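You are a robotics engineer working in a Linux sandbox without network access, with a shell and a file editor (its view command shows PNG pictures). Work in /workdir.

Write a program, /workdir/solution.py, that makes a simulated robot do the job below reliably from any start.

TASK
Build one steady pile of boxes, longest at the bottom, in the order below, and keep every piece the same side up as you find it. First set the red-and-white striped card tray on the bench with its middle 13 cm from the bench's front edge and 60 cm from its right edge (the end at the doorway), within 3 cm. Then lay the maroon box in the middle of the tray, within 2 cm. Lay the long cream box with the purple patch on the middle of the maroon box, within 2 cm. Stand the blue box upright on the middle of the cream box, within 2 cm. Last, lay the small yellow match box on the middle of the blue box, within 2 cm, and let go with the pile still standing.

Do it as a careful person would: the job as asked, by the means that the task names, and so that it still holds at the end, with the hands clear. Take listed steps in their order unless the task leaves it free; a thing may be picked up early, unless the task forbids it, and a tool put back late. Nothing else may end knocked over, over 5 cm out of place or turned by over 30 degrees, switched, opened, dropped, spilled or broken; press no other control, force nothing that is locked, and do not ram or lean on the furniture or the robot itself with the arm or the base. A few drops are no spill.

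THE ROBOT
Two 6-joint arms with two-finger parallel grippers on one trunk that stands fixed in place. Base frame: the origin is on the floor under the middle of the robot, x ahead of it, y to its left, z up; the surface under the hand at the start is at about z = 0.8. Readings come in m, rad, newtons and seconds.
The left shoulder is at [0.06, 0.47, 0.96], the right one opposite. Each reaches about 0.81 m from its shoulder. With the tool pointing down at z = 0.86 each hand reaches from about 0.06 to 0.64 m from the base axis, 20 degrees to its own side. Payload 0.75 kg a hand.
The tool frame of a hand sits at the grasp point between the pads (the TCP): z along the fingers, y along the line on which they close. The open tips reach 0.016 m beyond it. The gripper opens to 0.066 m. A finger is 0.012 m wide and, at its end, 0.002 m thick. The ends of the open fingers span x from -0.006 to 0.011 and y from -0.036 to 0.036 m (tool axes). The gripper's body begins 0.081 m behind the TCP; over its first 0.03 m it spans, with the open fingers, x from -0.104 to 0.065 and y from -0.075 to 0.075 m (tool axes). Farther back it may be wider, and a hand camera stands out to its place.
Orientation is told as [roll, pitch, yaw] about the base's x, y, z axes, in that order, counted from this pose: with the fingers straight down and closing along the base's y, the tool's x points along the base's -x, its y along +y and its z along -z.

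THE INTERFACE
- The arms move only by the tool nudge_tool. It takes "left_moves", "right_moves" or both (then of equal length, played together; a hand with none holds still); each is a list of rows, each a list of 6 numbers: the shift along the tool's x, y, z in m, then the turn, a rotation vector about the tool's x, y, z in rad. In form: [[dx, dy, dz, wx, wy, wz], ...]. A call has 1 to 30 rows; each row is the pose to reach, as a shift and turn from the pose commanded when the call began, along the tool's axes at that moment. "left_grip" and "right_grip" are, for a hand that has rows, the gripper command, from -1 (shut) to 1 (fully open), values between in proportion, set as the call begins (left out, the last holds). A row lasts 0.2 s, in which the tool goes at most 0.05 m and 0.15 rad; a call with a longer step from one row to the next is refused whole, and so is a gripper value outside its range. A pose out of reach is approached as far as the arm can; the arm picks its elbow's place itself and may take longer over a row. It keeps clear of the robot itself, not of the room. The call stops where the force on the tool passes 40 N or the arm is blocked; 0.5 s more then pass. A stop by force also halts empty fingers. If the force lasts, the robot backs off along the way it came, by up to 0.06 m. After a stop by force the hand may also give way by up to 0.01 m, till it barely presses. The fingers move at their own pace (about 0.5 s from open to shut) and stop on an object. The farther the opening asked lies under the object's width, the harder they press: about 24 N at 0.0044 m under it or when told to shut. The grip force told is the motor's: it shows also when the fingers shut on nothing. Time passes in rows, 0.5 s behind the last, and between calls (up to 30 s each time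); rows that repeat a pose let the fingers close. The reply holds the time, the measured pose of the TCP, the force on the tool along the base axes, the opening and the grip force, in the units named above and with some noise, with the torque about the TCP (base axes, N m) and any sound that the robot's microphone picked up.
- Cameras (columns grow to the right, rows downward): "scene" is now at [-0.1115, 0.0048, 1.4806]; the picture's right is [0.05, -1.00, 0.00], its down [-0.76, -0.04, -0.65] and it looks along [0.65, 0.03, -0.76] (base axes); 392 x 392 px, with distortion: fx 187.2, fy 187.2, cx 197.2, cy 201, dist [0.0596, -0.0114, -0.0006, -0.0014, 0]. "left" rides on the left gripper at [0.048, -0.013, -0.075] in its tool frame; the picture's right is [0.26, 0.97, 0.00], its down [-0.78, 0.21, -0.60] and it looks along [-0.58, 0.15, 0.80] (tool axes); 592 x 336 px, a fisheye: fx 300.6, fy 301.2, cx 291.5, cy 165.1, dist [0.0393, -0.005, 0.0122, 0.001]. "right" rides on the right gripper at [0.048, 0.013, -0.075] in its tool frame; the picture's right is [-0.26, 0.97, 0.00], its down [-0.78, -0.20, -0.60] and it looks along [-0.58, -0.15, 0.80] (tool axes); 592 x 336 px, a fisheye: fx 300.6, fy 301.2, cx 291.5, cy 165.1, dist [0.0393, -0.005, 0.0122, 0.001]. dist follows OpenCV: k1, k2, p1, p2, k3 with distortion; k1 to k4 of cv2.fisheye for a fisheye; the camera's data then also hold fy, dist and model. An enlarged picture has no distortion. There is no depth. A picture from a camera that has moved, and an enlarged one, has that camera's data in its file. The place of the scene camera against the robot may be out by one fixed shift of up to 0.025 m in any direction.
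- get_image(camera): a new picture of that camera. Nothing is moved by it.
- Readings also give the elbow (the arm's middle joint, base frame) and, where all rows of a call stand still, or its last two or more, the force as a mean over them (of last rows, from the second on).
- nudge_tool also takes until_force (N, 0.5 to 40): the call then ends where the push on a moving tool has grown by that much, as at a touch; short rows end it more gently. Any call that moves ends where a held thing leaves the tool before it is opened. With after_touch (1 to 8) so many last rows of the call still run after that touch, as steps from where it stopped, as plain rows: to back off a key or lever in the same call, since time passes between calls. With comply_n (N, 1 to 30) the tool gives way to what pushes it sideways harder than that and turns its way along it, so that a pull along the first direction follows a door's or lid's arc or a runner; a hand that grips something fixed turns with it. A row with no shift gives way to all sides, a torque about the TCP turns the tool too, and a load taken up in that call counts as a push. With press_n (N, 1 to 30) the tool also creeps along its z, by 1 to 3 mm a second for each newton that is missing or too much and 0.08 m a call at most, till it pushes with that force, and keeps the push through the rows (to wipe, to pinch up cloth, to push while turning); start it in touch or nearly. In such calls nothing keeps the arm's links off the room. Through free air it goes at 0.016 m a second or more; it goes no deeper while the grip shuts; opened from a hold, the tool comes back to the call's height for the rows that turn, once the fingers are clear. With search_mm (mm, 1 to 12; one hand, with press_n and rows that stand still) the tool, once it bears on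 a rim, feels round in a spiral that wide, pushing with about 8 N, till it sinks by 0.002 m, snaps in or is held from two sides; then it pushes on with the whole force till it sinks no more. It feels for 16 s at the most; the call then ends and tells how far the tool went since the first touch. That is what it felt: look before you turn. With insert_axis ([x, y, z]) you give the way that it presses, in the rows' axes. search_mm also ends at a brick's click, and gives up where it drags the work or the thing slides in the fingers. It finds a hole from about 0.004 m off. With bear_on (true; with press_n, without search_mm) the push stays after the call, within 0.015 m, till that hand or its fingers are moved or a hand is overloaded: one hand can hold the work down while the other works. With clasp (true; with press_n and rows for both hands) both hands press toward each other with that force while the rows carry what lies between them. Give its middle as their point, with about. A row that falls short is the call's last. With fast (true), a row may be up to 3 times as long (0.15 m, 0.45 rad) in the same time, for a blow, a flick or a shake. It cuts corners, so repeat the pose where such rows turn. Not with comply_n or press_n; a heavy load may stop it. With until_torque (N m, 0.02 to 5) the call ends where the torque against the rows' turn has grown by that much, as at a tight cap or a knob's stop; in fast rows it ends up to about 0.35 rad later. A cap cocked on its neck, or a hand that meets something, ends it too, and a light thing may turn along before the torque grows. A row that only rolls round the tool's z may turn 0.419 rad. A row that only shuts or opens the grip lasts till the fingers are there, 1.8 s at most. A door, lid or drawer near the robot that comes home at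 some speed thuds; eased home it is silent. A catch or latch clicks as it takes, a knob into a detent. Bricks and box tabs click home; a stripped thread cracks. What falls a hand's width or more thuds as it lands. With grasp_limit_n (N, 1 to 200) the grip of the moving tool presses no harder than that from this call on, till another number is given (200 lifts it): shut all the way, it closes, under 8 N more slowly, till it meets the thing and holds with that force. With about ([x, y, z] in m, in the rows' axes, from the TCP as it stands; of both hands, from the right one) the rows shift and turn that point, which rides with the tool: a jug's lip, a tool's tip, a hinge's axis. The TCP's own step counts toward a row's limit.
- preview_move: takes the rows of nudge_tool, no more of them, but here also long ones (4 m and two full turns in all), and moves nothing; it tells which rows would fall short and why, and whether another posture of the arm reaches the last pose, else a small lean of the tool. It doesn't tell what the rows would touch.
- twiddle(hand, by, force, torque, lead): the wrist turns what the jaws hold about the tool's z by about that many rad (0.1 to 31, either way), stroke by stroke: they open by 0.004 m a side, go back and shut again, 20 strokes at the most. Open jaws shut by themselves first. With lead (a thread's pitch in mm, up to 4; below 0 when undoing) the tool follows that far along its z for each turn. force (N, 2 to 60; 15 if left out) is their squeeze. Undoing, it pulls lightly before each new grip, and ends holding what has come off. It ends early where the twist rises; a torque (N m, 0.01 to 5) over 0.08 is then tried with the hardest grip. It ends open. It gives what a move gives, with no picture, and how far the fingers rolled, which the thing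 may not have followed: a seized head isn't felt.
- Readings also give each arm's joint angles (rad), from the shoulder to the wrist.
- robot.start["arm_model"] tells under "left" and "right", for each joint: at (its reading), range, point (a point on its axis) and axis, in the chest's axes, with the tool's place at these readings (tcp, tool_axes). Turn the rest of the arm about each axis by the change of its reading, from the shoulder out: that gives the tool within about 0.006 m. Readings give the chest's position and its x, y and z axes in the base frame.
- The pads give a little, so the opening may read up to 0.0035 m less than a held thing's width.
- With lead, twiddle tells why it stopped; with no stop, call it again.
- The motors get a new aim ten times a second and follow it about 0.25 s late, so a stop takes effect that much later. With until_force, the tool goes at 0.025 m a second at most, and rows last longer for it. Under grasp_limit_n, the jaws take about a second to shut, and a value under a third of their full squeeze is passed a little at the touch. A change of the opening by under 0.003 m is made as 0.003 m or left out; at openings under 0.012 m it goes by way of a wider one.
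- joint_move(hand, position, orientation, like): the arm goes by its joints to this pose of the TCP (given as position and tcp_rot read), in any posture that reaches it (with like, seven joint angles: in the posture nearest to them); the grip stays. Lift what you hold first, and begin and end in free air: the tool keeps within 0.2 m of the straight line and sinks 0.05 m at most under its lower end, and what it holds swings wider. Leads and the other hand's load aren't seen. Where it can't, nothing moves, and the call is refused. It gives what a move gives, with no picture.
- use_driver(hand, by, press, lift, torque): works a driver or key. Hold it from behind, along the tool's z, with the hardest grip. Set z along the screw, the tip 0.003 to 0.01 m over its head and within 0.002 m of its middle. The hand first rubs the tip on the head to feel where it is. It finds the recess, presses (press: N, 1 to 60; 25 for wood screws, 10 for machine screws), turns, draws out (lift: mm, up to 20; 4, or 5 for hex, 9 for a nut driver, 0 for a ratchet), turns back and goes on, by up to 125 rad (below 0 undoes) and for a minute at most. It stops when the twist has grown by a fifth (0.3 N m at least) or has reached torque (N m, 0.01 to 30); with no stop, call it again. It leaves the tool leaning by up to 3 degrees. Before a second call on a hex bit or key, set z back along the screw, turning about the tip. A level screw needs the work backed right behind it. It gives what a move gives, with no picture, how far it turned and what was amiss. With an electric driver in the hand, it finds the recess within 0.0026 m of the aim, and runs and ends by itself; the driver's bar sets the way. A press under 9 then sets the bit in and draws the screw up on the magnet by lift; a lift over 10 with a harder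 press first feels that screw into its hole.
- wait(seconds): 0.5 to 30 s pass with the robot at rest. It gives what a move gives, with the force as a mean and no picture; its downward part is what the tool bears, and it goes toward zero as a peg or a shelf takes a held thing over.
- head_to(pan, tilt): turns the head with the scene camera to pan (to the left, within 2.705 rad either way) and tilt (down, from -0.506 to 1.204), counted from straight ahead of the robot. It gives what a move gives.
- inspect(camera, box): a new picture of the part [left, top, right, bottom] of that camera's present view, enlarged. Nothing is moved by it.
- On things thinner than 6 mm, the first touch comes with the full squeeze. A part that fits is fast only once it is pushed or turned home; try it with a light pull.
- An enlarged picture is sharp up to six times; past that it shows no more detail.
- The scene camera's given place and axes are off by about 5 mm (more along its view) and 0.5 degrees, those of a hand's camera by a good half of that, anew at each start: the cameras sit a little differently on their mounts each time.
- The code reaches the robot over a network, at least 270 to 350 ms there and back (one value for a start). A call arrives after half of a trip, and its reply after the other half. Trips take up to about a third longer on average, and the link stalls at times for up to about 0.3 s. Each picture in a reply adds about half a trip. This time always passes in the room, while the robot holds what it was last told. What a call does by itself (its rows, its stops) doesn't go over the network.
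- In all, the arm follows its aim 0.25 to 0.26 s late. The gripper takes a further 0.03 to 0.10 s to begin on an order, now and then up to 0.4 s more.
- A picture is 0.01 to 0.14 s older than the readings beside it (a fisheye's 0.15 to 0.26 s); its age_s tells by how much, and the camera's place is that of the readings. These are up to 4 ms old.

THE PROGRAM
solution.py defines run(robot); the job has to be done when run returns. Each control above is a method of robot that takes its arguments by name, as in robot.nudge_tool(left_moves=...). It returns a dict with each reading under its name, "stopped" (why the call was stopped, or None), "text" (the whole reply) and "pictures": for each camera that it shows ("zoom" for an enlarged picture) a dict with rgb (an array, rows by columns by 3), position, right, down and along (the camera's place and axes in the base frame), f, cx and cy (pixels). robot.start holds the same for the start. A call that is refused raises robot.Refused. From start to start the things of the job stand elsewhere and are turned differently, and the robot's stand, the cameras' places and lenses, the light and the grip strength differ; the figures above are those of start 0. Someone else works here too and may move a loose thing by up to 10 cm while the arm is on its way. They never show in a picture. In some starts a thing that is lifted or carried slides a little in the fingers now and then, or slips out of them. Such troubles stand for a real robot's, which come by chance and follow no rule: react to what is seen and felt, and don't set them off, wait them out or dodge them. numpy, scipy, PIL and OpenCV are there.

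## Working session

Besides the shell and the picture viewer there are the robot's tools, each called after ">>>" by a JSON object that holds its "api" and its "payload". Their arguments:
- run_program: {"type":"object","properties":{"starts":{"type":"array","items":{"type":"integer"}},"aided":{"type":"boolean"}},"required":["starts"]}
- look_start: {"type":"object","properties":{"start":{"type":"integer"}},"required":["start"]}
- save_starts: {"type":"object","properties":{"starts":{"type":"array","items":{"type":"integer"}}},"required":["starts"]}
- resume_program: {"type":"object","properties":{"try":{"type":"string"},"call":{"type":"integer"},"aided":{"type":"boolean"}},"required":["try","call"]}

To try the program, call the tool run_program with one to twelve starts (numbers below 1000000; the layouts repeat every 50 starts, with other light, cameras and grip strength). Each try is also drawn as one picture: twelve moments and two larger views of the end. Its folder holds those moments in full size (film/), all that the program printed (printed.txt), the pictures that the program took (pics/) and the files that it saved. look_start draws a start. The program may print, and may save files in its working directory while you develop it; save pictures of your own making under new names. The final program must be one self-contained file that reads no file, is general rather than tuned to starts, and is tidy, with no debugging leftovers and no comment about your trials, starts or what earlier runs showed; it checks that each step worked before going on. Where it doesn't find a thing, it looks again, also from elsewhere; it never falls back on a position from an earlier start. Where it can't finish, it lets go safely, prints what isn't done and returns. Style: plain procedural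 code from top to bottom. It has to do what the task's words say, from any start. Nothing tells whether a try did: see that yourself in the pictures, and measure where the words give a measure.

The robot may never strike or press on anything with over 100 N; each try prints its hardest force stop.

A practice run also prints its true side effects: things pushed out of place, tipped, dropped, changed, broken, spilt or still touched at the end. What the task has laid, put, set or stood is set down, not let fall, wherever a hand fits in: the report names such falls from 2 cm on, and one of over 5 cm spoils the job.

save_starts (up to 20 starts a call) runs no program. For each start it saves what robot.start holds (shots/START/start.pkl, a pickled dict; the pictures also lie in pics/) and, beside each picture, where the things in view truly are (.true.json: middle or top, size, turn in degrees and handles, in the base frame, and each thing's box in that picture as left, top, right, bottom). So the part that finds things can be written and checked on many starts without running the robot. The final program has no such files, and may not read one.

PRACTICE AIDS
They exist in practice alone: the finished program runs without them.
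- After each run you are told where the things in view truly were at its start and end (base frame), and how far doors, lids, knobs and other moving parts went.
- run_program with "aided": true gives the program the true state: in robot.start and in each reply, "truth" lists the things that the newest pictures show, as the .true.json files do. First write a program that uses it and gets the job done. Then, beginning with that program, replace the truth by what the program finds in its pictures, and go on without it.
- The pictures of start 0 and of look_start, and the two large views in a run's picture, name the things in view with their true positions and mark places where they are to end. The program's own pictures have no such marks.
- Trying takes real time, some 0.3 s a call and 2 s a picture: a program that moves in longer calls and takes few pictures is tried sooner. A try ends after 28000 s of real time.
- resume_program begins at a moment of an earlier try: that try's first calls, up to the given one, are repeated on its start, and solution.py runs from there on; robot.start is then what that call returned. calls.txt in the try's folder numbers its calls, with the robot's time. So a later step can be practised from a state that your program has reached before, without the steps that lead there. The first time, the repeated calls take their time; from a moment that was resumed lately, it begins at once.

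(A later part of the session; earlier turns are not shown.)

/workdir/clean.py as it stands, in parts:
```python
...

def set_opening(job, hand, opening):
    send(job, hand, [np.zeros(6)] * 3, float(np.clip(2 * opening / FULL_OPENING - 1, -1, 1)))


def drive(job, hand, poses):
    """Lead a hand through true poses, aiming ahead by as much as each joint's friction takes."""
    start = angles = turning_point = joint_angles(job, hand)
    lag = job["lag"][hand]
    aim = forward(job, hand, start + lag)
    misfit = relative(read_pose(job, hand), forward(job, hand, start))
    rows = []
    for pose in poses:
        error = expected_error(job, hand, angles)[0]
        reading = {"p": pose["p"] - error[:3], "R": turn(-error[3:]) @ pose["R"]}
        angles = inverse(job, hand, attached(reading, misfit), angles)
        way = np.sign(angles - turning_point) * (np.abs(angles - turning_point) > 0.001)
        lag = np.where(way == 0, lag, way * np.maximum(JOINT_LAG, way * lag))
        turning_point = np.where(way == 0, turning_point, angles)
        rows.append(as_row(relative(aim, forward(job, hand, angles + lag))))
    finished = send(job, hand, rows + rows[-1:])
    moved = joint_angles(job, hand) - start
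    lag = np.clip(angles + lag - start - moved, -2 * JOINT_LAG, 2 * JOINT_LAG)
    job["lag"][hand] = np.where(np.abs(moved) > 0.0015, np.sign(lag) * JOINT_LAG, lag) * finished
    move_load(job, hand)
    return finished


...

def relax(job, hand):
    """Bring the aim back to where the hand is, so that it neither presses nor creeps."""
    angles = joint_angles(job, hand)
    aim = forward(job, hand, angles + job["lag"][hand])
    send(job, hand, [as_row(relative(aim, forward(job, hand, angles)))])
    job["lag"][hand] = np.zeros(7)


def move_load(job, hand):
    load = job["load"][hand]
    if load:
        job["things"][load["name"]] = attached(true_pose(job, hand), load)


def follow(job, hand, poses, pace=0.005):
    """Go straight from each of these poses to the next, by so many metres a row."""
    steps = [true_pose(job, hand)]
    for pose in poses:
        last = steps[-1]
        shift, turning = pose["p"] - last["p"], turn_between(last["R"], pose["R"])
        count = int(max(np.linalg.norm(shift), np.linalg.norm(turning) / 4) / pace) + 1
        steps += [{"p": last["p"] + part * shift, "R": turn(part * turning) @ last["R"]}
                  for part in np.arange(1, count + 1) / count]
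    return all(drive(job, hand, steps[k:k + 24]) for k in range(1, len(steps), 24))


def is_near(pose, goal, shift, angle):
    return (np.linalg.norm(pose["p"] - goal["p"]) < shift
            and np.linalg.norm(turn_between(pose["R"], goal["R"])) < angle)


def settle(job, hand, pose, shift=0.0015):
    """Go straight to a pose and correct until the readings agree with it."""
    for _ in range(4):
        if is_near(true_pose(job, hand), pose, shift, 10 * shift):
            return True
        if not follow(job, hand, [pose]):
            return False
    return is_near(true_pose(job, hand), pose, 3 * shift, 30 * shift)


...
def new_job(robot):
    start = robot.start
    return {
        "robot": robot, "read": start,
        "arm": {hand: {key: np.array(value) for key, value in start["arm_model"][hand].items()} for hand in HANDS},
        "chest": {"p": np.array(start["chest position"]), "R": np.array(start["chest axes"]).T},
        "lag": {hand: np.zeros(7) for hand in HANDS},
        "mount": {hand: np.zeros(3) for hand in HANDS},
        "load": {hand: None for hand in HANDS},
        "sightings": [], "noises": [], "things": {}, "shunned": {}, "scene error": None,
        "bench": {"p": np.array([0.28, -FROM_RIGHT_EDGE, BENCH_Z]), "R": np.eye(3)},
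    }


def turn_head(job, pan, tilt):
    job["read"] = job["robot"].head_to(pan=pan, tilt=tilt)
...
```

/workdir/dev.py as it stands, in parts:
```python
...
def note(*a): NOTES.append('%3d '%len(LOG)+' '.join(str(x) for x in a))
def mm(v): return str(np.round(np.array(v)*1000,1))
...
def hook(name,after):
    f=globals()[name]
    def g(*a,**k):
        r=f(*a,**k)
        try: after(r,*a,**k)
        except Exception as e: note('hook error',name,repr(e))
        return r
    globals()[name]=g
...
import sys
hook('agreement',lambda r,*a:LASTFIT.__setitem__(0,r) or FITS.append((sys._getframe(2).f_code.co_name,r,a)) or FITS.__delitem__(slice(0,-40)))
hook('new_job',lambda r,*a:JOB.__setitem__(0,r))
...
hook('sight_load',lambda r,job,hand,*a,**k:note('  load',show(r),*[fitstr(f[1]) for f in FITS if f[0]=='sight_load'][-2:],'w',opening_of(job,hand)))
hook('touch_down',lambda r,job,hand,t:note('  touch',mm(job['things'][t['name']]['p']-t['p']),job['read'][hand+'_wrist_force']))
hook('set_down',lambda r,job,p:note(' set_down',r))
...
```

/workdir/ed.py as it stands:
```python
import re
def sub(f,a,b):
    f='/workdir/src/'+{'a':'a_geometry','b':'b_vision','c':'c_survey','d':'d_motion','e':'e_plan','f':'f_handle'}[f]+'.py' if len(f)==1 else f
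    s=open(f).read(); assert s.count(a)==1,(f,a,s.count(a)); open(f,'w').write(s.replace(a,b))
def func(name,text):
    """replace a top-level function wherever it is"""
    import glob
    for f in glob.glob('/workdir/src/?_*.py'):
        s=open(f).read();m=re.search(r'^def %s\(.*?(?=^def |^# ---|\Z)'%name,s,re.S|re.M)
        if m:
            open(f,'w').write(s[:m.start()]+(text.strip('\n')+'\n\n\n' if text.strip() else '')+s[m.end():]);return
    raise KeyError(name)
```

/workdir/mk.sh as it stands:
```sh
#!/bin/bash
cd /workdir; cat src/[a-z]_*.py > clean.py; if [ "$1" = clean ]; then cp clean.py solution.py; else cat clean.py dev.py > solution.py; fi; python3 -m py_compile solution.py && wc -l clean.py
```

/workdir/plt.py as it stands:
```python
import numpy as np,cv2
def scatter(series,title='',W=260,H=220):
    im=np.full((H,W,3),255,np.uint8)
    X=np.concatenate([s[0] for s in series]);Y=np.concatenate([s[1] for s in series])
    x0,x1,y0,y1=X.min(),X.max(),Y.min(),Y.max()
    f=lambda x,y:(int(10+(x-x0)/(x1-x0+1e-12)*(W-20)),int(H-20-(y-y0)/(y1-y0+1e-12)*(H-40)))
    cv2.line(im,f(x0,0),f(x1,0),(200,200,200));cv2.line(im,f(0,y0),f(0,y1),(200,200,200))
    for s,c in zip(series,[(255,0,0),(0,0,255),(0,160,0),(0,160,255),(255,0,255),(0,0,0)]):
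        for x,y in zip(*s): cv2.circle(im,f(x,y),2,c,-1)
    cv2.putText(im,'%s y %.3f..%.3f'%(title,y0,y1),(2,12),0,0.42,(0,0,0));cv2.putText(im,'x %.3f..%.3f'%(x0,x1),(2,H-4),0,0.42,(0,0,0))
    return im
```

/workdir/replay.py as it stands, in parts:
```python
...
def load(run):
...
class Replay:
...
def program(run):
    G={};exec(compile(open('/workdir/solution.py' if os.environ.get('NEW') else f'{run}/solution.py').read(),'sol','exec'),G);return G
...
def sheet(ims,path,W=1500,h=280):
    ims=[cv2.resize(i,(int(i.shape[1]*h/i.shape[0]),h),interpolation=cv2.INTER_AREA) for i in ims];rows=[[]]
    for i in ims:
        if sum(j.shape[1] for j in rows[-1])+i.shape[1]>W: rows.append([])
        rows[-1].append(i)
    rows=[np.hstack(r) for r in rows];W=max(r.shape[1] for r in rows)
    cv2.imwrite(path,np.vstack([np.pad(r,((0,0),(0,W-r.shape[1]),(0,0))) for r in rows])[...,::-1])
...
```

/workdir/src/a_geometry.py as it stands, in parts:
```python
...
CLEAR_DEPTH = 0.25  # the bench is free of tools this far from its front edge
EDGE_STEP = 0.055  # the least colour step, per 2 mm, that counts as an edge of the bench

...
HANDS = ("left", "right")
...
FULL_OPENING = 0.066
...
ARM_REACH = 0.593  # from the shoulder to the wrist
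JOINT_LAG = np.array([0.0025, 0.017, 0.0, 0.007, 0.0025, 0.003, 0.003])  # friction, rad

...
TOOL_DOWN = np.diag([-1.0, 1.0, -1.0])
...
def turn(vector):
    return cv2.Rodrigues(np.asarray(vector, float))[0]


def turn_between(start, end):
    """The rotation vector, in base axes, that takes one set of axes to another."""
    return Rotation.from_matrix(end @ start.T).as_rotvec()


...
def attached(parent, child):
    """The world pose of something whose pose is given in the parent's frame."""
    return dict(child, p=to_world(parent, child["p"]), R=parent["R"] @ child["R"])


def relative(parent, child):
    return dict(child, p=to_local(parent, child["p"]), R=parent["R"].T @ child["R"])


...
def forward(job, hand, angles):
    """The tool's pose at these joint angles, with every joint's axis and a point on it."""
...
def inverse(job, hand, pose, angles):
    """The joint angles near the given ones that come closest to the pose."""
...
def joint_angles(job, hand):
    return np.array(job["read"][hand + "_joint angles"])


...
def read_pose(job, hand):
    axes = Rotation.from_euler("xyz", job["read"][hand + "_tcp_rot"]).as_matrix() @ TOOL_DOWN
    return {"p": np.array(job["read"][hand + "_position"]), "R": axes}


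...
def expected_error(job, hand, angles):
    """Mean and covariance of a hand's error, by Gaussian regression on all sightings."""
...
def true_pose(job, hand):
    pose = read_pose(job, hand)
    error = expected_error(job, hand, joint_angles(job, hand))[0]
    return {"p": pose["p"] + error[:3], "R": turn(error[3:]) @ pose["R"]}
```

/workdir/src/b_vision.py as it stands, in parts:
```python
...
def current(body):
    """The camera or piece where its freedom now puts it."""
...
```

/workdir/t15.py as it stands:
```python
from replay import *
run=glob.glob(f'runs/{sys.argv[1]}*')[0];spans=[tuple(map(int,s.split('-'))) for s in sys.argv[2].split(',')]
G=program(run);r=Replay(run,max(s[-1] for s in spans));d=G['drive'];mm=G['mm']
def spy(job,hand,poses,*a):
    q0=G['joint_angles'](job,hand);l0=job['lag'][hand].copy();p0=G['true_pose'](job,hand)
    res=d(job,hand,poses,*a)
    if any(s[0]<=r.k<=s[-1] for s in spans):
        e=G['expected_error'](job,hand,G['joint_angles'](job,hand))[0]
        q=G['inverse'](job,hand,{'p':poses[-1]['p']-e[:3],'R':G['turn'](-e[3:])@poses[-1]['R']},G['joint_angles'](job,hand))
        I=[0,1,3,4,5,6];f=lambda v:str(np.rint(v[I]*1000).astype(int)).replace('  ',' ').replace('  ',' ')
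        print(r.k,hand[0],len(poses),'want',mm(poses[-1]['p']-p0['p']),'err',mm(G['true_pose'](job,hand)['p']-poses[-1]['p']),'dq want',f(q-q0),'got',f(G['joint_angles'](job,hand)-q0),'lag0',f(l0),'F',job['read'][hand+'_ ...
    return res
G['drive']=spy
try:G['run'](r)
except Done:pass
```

View /workdir/v/a.png

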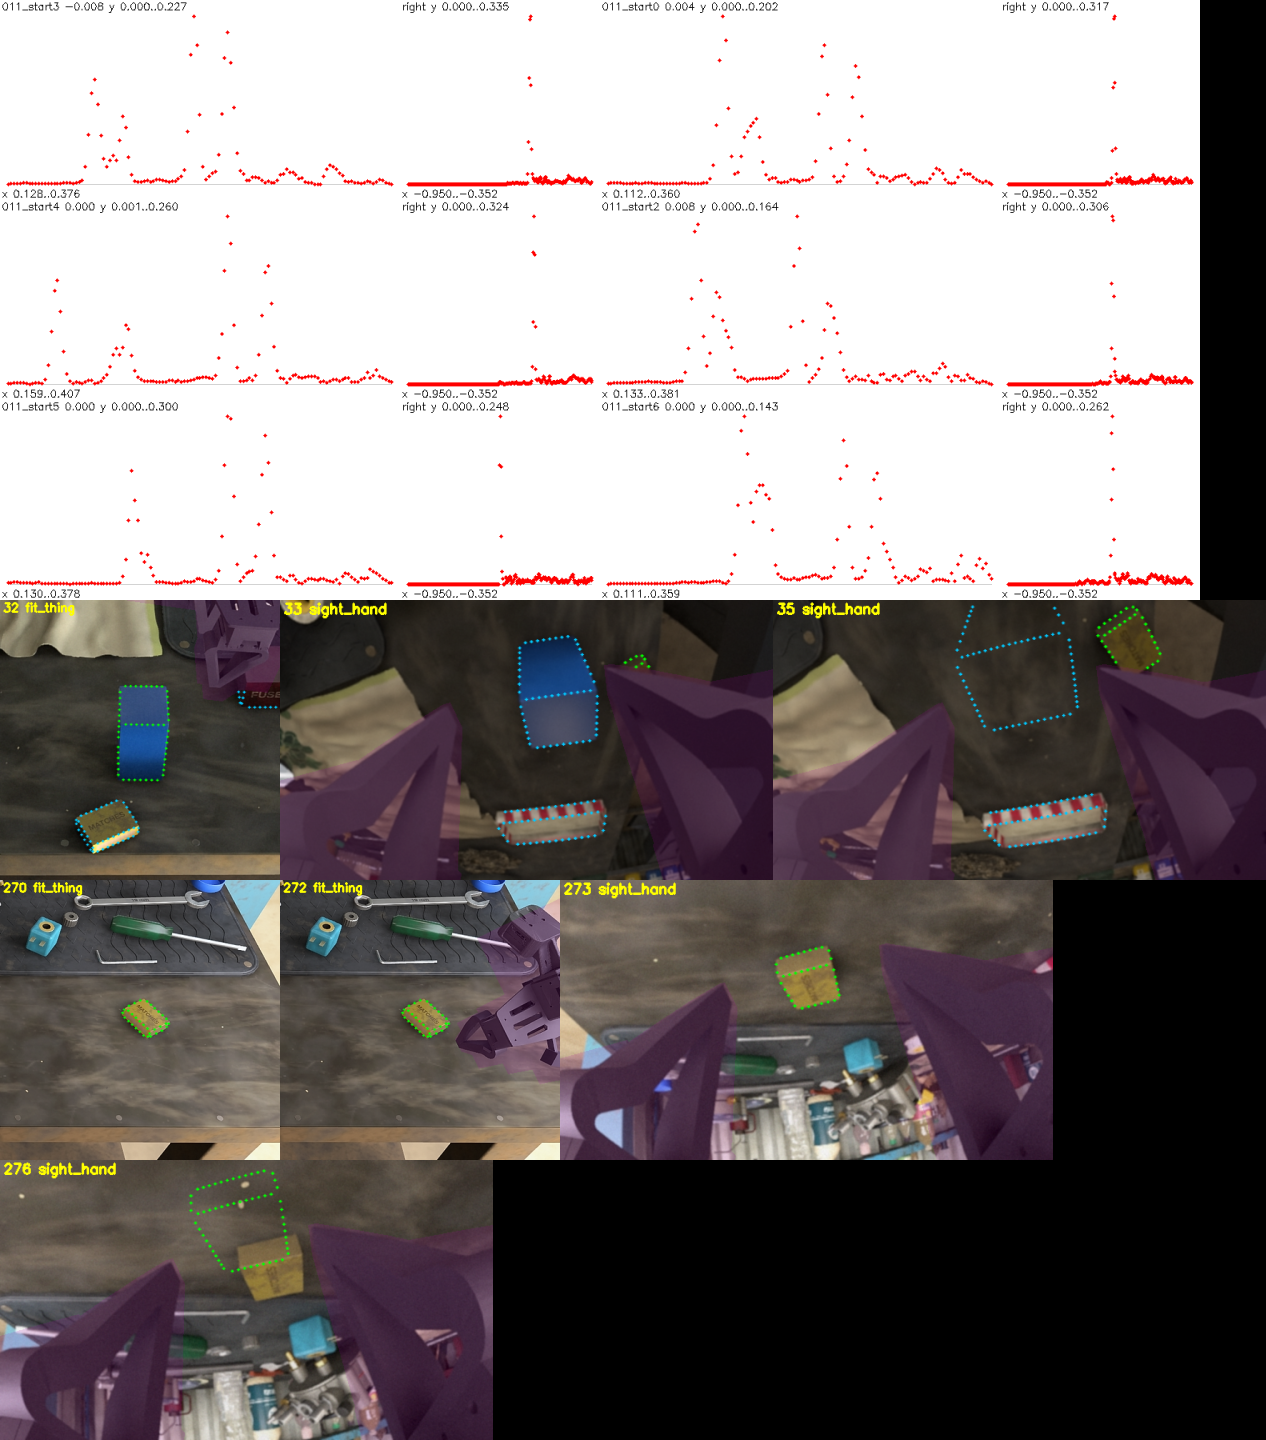

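```bash
cd /workdir && python3 t15.py 011_start4 165-172,293-299 | cut -c1-200
cat > t18.py <<'E'
from replay import *
G=program('runs/011_start0');globals().update({k:v for k,v in G.items() if k not in('run','Done','program')})
D=[]
for run in sorted(glob.glob('runs/011*')+glob.glob('runs/010*')):
    r=Replay(run);job=new_job(r)
    cmd={h:dict(p=read_pose(job,h)['p'],R=TOOL_DOWN) for h in HANDS};qm={h:joint_angles(job,h) for h in HANDS};qc={h:inverse(job,h,cmd[h],qm[h]) for h in HANDS}
    S={h:[] for h in HANDS}
    for k,(n,a,rep) in enumerate(r.log,1):
        if n!='nudge_tool':continue
        job['read']=rep
        for h in HANDS:
            if h+'_moves' in a:
                path=[qc[h]]
                for row in np.array(a[h+'_moves']):
                    c=attached(cmd[h],dict(p=row[:3],R=turn(row[3:])));path.append(inverse(job,h,c,path[-1]))
                q=joint_angles(job,h);cmd[h]=read_pose(job,h) if rep['stopped'] else c
                qc[h]=inverse(job,h,cmd[h],q)
                S[h].append(dict(k=k,path=np.array(path),q0=qm[h],q=q,stop=bool(rep['stopped']),J=forward(job,h,q)['jacobian'],p=read_pose(job,h)['p'],F=rep[h+'_wrist_force'],T=rep[h+'_wrist_torque']));qm[h]=q
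    for h in HANDS:D.append((run,h,S[h]))
pickle.dump(D,open('v/fric.pkl','wb'))
from plt import scatter
ims=[]
for run,h,S in [D[3],D[9],D[12]]:
    for j in (1,3,5):
        L=np.array([s['path'][-1][j]-s['q'][j] for s in S]);m=np.array([s['q'][j]-s['q0'][j] for s in S]);d=np.array([s['path'][-1][j]-s['path'][max(0,len(s['path'])-4)][j] for s in S]);x=np.array([s['q'][1] for s in S])
        ims.append(scatter([(x[(m>.003)&(d>0)],L[(m>.003)&(d>0)]),(x[(m<-.003)&(d<0)],L[(m<-.003)&(d<0)])],run[-6:]+h+' j%d'%j,450,260)[...,::-1])
sheet(ims,'v/a.png',1400,260)
E
python3 t18.py
```

```text
165 l 22 want [  84.4 -158.5 -175.8] err [ 1.  -1.8  9.5] dq want [ 255 400 229 300 -843 -1111] got [ 262 379 223 291 -843 -1103] lag0 [ 2 17 -7 -2 -3 3] F [-10.3, 4.6, 0.9]
169 r 5 want [ -5.7   0.3 -20.5] err [-0.6  1.1  3.7] dq want [ 1 6 75 79 -69 -82] got [ 3 0 73 79 -68 -79] lag0 [ 2 17 7 2 -3 -3] F [3.8, 2.9, 4.7]
170 r 1 want [ 0.6 -1.1 -3.7] err [ 1.  -1.6  0.2] dq want [-2 6 2 0 0 -3] got [-3 2 9 2 -6 -5] lag0 [ 2 22 7 2 -3 -3] F [-1.8, -1.1, 4.1]
171 r 1 want [-1.   1.6 -0.2] err [-0.9 -1.1 -5.2] dq want [ 1 4 -8 -2 7 2] got [ 3 7 -2 -9 0 11] lag0 [-2 17 -7 2 3 -3] F [-19.4, -17.7, 2.3]
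172 r 2 want [0.9 1.1 5.2] err [-1.2 -0.6 -4.8] dq want [-2 -3 -5 8 7 -9] got [ 0 2 -2 3 2 -4] lag0 [ 2 17 -7 2 6 -3] F [-5.0, -1.5, -7.0]
296 r 4 want [ -4.5   1.3 -18.2] err [-0.6  1.8 -8.1] dq want [ 7 2 50 14 -37 -16] got [ 9 21 39 14 -29 -12] lag0 [ 2 -17 7 2 -3 -3] F [4.9, 5.2, 7.3]
297 r 2 want [ 0.6 -1.8  8.1] err [ 0.8  1.8 -9. ] dq want [ -2 -19 11 -2 -8 -3] got [ -2 -2 10 7 -18 -9] lag0 [ 2 -17 7 -2 -3 -3] F [8.9, 10.1, 4.6]
298 r 2 want [-0.8 -1.8  9. ] err [-0.3  0.1 -8.3] dq want [ 0 -17 1 -8 11 5] got [ 0 -2 -5 -12 18 6] lag0 [ -2 -17 7 -2 3 3] F [-5.7, -4.9, -6.1]
299 r 2 want [ 0.3 -0.1  8.3] err [ 0.1 -1.2 -8.1] dq want [ 0 -14 5 4 -7 0] got [ 0 -9 18 -2 -16 0] lag0 [ -3 -17 -7 2 -3 3] F [15.9, 17.8, -0.1]
```

View /workdir/v/a.png

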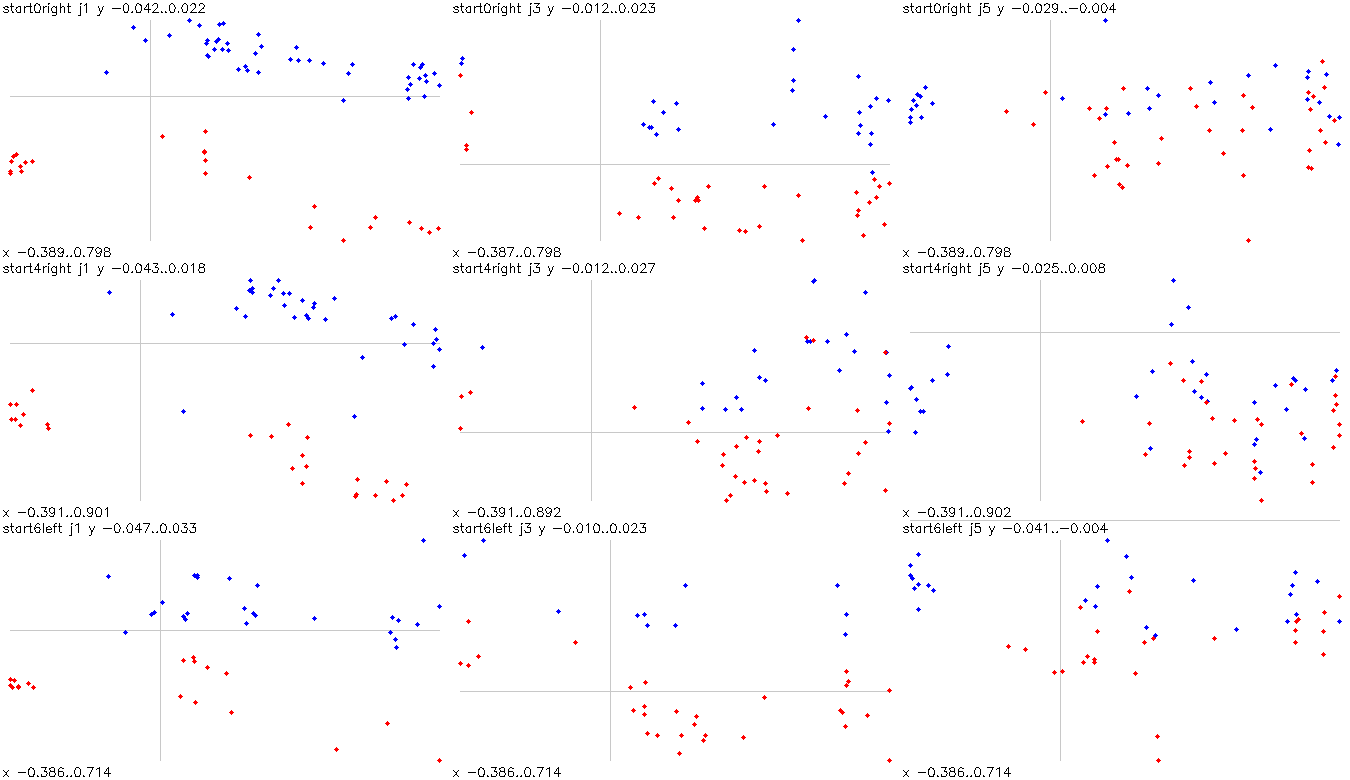

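```bash
cd /workdir && cat > t19.py <<'E'
import pickle,numpy as np
D=pickle.load(open('v/fric.pkl','rb'))
def ev(H0,g1,g2,slope,verbose=False):
    E=[];Q=[];HS=[]
    for run,h,S in D:
        c=np.zeros(7);H=np.array(H0,float);n=0
        for s in S:
            q=s['q0'].copy();way=np.zeros(7)
            for p in s['path'][1:]:
                cc=c.copy();cc[1]+=slope*q[1]
                new=np.clip(q,p-cc-H,p-cc+H);way=np.where(np.abs(new-q)>1e-6,np.sign(new-q),way);q=new
            if s['stop']:continue
            err=q-s['q'];n+=1
            small=np.abs(s['q']-s['q0']).max()<0.15
            if n>3 and small:E.append(s['J'][:3]@err);Q.append(err)
            g=np.maximum(g1,1/n) if small else np.maximum(g1*1.3,1/n)
            c+=g*err;H=np.clip(H-g2*way*err*-1,0.5*np.array(H0),1.6*np.array(H0))
        HS.append(H)
    E=np.array(E)*1000;N=np.linalg.norm(E,axis=1)
    if verbose:print(np.round(np.std(Q,0)*1000,1),np.round(np.array(HS)*1000).astype(int).T)
    return np.round([*np.sqrt((E**2).mean(0)),np.median(N),np.percentile(N,95)],2)
H=np.array([.0025,.02,0,.007,.0025,.003,.003])
for g1 in(.15,.3,.5):
  for g2 in(0,.08):
    for sl in(0,-.02):print(g1,g2,sl,ev(H,g1,g2,sl))
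print(ev(H,.3,.08,-.02,True))
E
python3 t19.py
```

```text
0.15 0 0 [1.18 1.05 2.76 1.99 6.56]
0.15 0 -0.02 [1.17 1.   2.   1.73 4.71]
0.15 0.08 0 [1.2  1.09 2.97 2.01 6.98]
0.15 0.08 -0.02 [1.18 1.04 1.94 1.79 4.67]
0.3 0 0 [0.99 0.86 2.32 1.67 5.52]
0.3 0 -0.02 [0.98 0.84 1.96 1.54 4.48]
0.3 0.08 0 [1.03 0.92 2.56 1.66 6.01]
0.3 0.08 -0.02 [1.01 0.89 1.91 1.54 4.46]
0.5 0 0 [0.87 0.77 2.01 1.47 4.56]
0.5 0 -0.02 [0.87 0.76 1.97 1.43 4.38]
0.5 0.08 0 [0.92 0.83 2.26 1.54 5.14]
0.5 0.08 -0.02 [0.93 0.82 1.95 1.45 4.47]
[2.  4.3 0.  4.  7.1 4.2 7.7] [[ 1  3  1  2  1  2  2  1  2  2  2  1  1  2]
 [23 19 22 23 22 22 21 21 18 23 20 17 19 20]
 [ 0  0  0  0  0  0  0  0  0  0  0  0  0  0]
 [11 11 11  9  7  6  9  7  5  9  9  7  6  7]
 [ 1  3  3  4  2  3  3  2  3  2  4  2  2  2]
 [ 2  5  3  2  3  4  2  5  3  3  3  3  4  2]
 [ 3  3  5  4  4  3  5  5  4  4  3  5  5  4]]
[1.01 0.89 1.91 1.54 4.46]
```

```bash
cd /workdir && python3 - <<'E'
from ed import *
sub('a','JOINT_LAG = np.array([0.0025, 0.017, 0.0, 0.007, 0.0025, 0.003, 0.003])  # friction, rad','JOINT_LAG = np.array([0.002, 0.021, 0.0, 0.008, 0.0025, 0.003, 0.004])  # from friction, rad')
sub('a','EDGE_STEP = 0.055','EDGE_STEP = 0.05')
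func('send','''
def send(job, hand, aims, grip=None):
    """One call of nudge_tool through these commanded poses; False if it was stopped."""
    rows = [np.zeros(6)]
    for aim in aims + aims[-1:]:
        step = relative(job["aim"][hand], aim)
        row = np.r_[step["p"], turn_between(np.eye(3), step["R"])]
        change = row - rows[-1]
        count = int(max(np.linalg.norm(change[:3]) / 0.045, np.linalg.norm(change[3:]) / 0.14)) + 1
        rows += list(np.linspace(rows[-1], row, count + 1)[1:])
    rows = rows[1:31]
    arguments = {hand + "_moves": [row.tolist() for row in rows]}
    if grip is not None:
        arguments[hand + "_grip"] = grip
    job["read"] = job["robot"].nudge_tool(**arguments)
    last = attached(job["aim"][hand], {"p": rows[-1][:3], "R": turn(rows[-1][3:])})
    job["aim"][hand] = read_pose(job, hand) if job["read"]["stopped"] else last
    move_load(job, hand)
    return not job["read"]["stopped"]
''')
func('set_opening','''
def set_opening(job, hand, opening):
    grip = float(np.clip(2 * opening / FULL_OPENING - 1, -1, 1))
    send(job, hand, [job["aim"][hand]] * 3, grip)
''')
func('drive','''
def drive(job, hand, poses):
    """Lead a hand through true poses. Each joint trails its aim by its friction and its sag."""
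    start = wanted = expected = joint_angles(job, hand)
    sag = job["sag"][hand]
    lead = inverse(job, hand, job["aim"][hand], start) - sag
    aims = []
    for pose in poses:
        error = expected_error(job, hand, wanted)[0]
        reading = {"p": pose["p"] - error[:3], "R": turn(-error[3:]) @ pose["R"]}
        wanted = inverse(job, hand, reading, wanted)
        ahead = wanted - expected
        lead = np.where(np.abs(ahead) > 0.0015, wanted + np.sign(ahead) * JOINT_LAG, lead)
        expected = np.clip(expected, lead - JOINT_LAG, lead + JOINT_LAG)
        aims.append(forward(job, hand, lead + sag))
    if not send(job, hand, aims):
        return False
    gain = 0.9 if np.abs(expected - start).max() > 0.15 else 0.6
    job["sag"][hand] = np.clip(sag + gain * (expected - joint_angles(job, hand)), -0.06, 0.06)
    return True
''')
func('as_row','')
func('relax','''
def relax(job, hand):
    """Bring the aim back to where the hand is, so that it neither presses nor creeps."""
    send(job, hand, [forward(job, hand, joint_angles(job, hand) + job["sag"][hand])])
''')
sub('d','def settle(job, hand, pose, shift=0.0015):','def settle(job, hand, pose, shift=0.002):')
sub('d','return is_near(true_pose(job, hand), pose, 3 * shift, 30 * shift)','return is_near(true_pose(job, hand), pose, 2 * shift, 20 * shift)')
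sub('d','return all(drive(job, hand, steps[k:k + 24]) for k in range(1, len(steps), 24))','return all(drive(job, hand, steps[k:k + 22]) for k in range(1, len(steps), 22))')
sub('f','''    start = robot.start
    return {''','''    start = robot.start
    job = {''')
sub('f','''        "lag": {hand''','''        "sag": {hand''')
sub('f','''"R": np.eye(3)},
    }
''','''"R": np.eye(3)},
    }
    job["aim"] = {hand: read_pose(job, hand) for hand in HANDS}
    return job
''')
sub('/workdir/dev.py',"hook('touch_down'","""INHAND=[None]
def _inhand(r,job,hand,*a,**k):
    f=[f for f in FITS if f[0]=='sight_load'][-2];now=f[3]
    if INHAND[0] is not None and f[1]['share']>.55:
        d=now['p']-INHAND[0]['p'];w=turn_between(INHAND[0]['R'],now['R']);Rc=INHAND[0]['Rc']
        if np.linalg.norm(d)>.003 or np.linalg.norm(w)>.04: note('  SLID',now['name'],mm(Rc@d),np.round(np.degrees(Rc@w),1))
    if f[1]['share']>.55: INHAND[0]=dict(now,Rc=true_pose(job,hand)['R'].T@f[2][0][0]['R'])
hook('sight_load',_inhand)
hook('pick_up',lambda *a:INHAND.__setitem__(0,None))
hook('touch_down'""")
sub('/workdir/dev.py',"FITS.append((sys._getframe(2).f_code.co_name,r,a))","FITS.append((sys._getframe(2).f_code.co_name,r,a,relative(current(a[0][0]),current(a[1]))))")
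E
./mk.sh
```

```text
1422 clean.py
```

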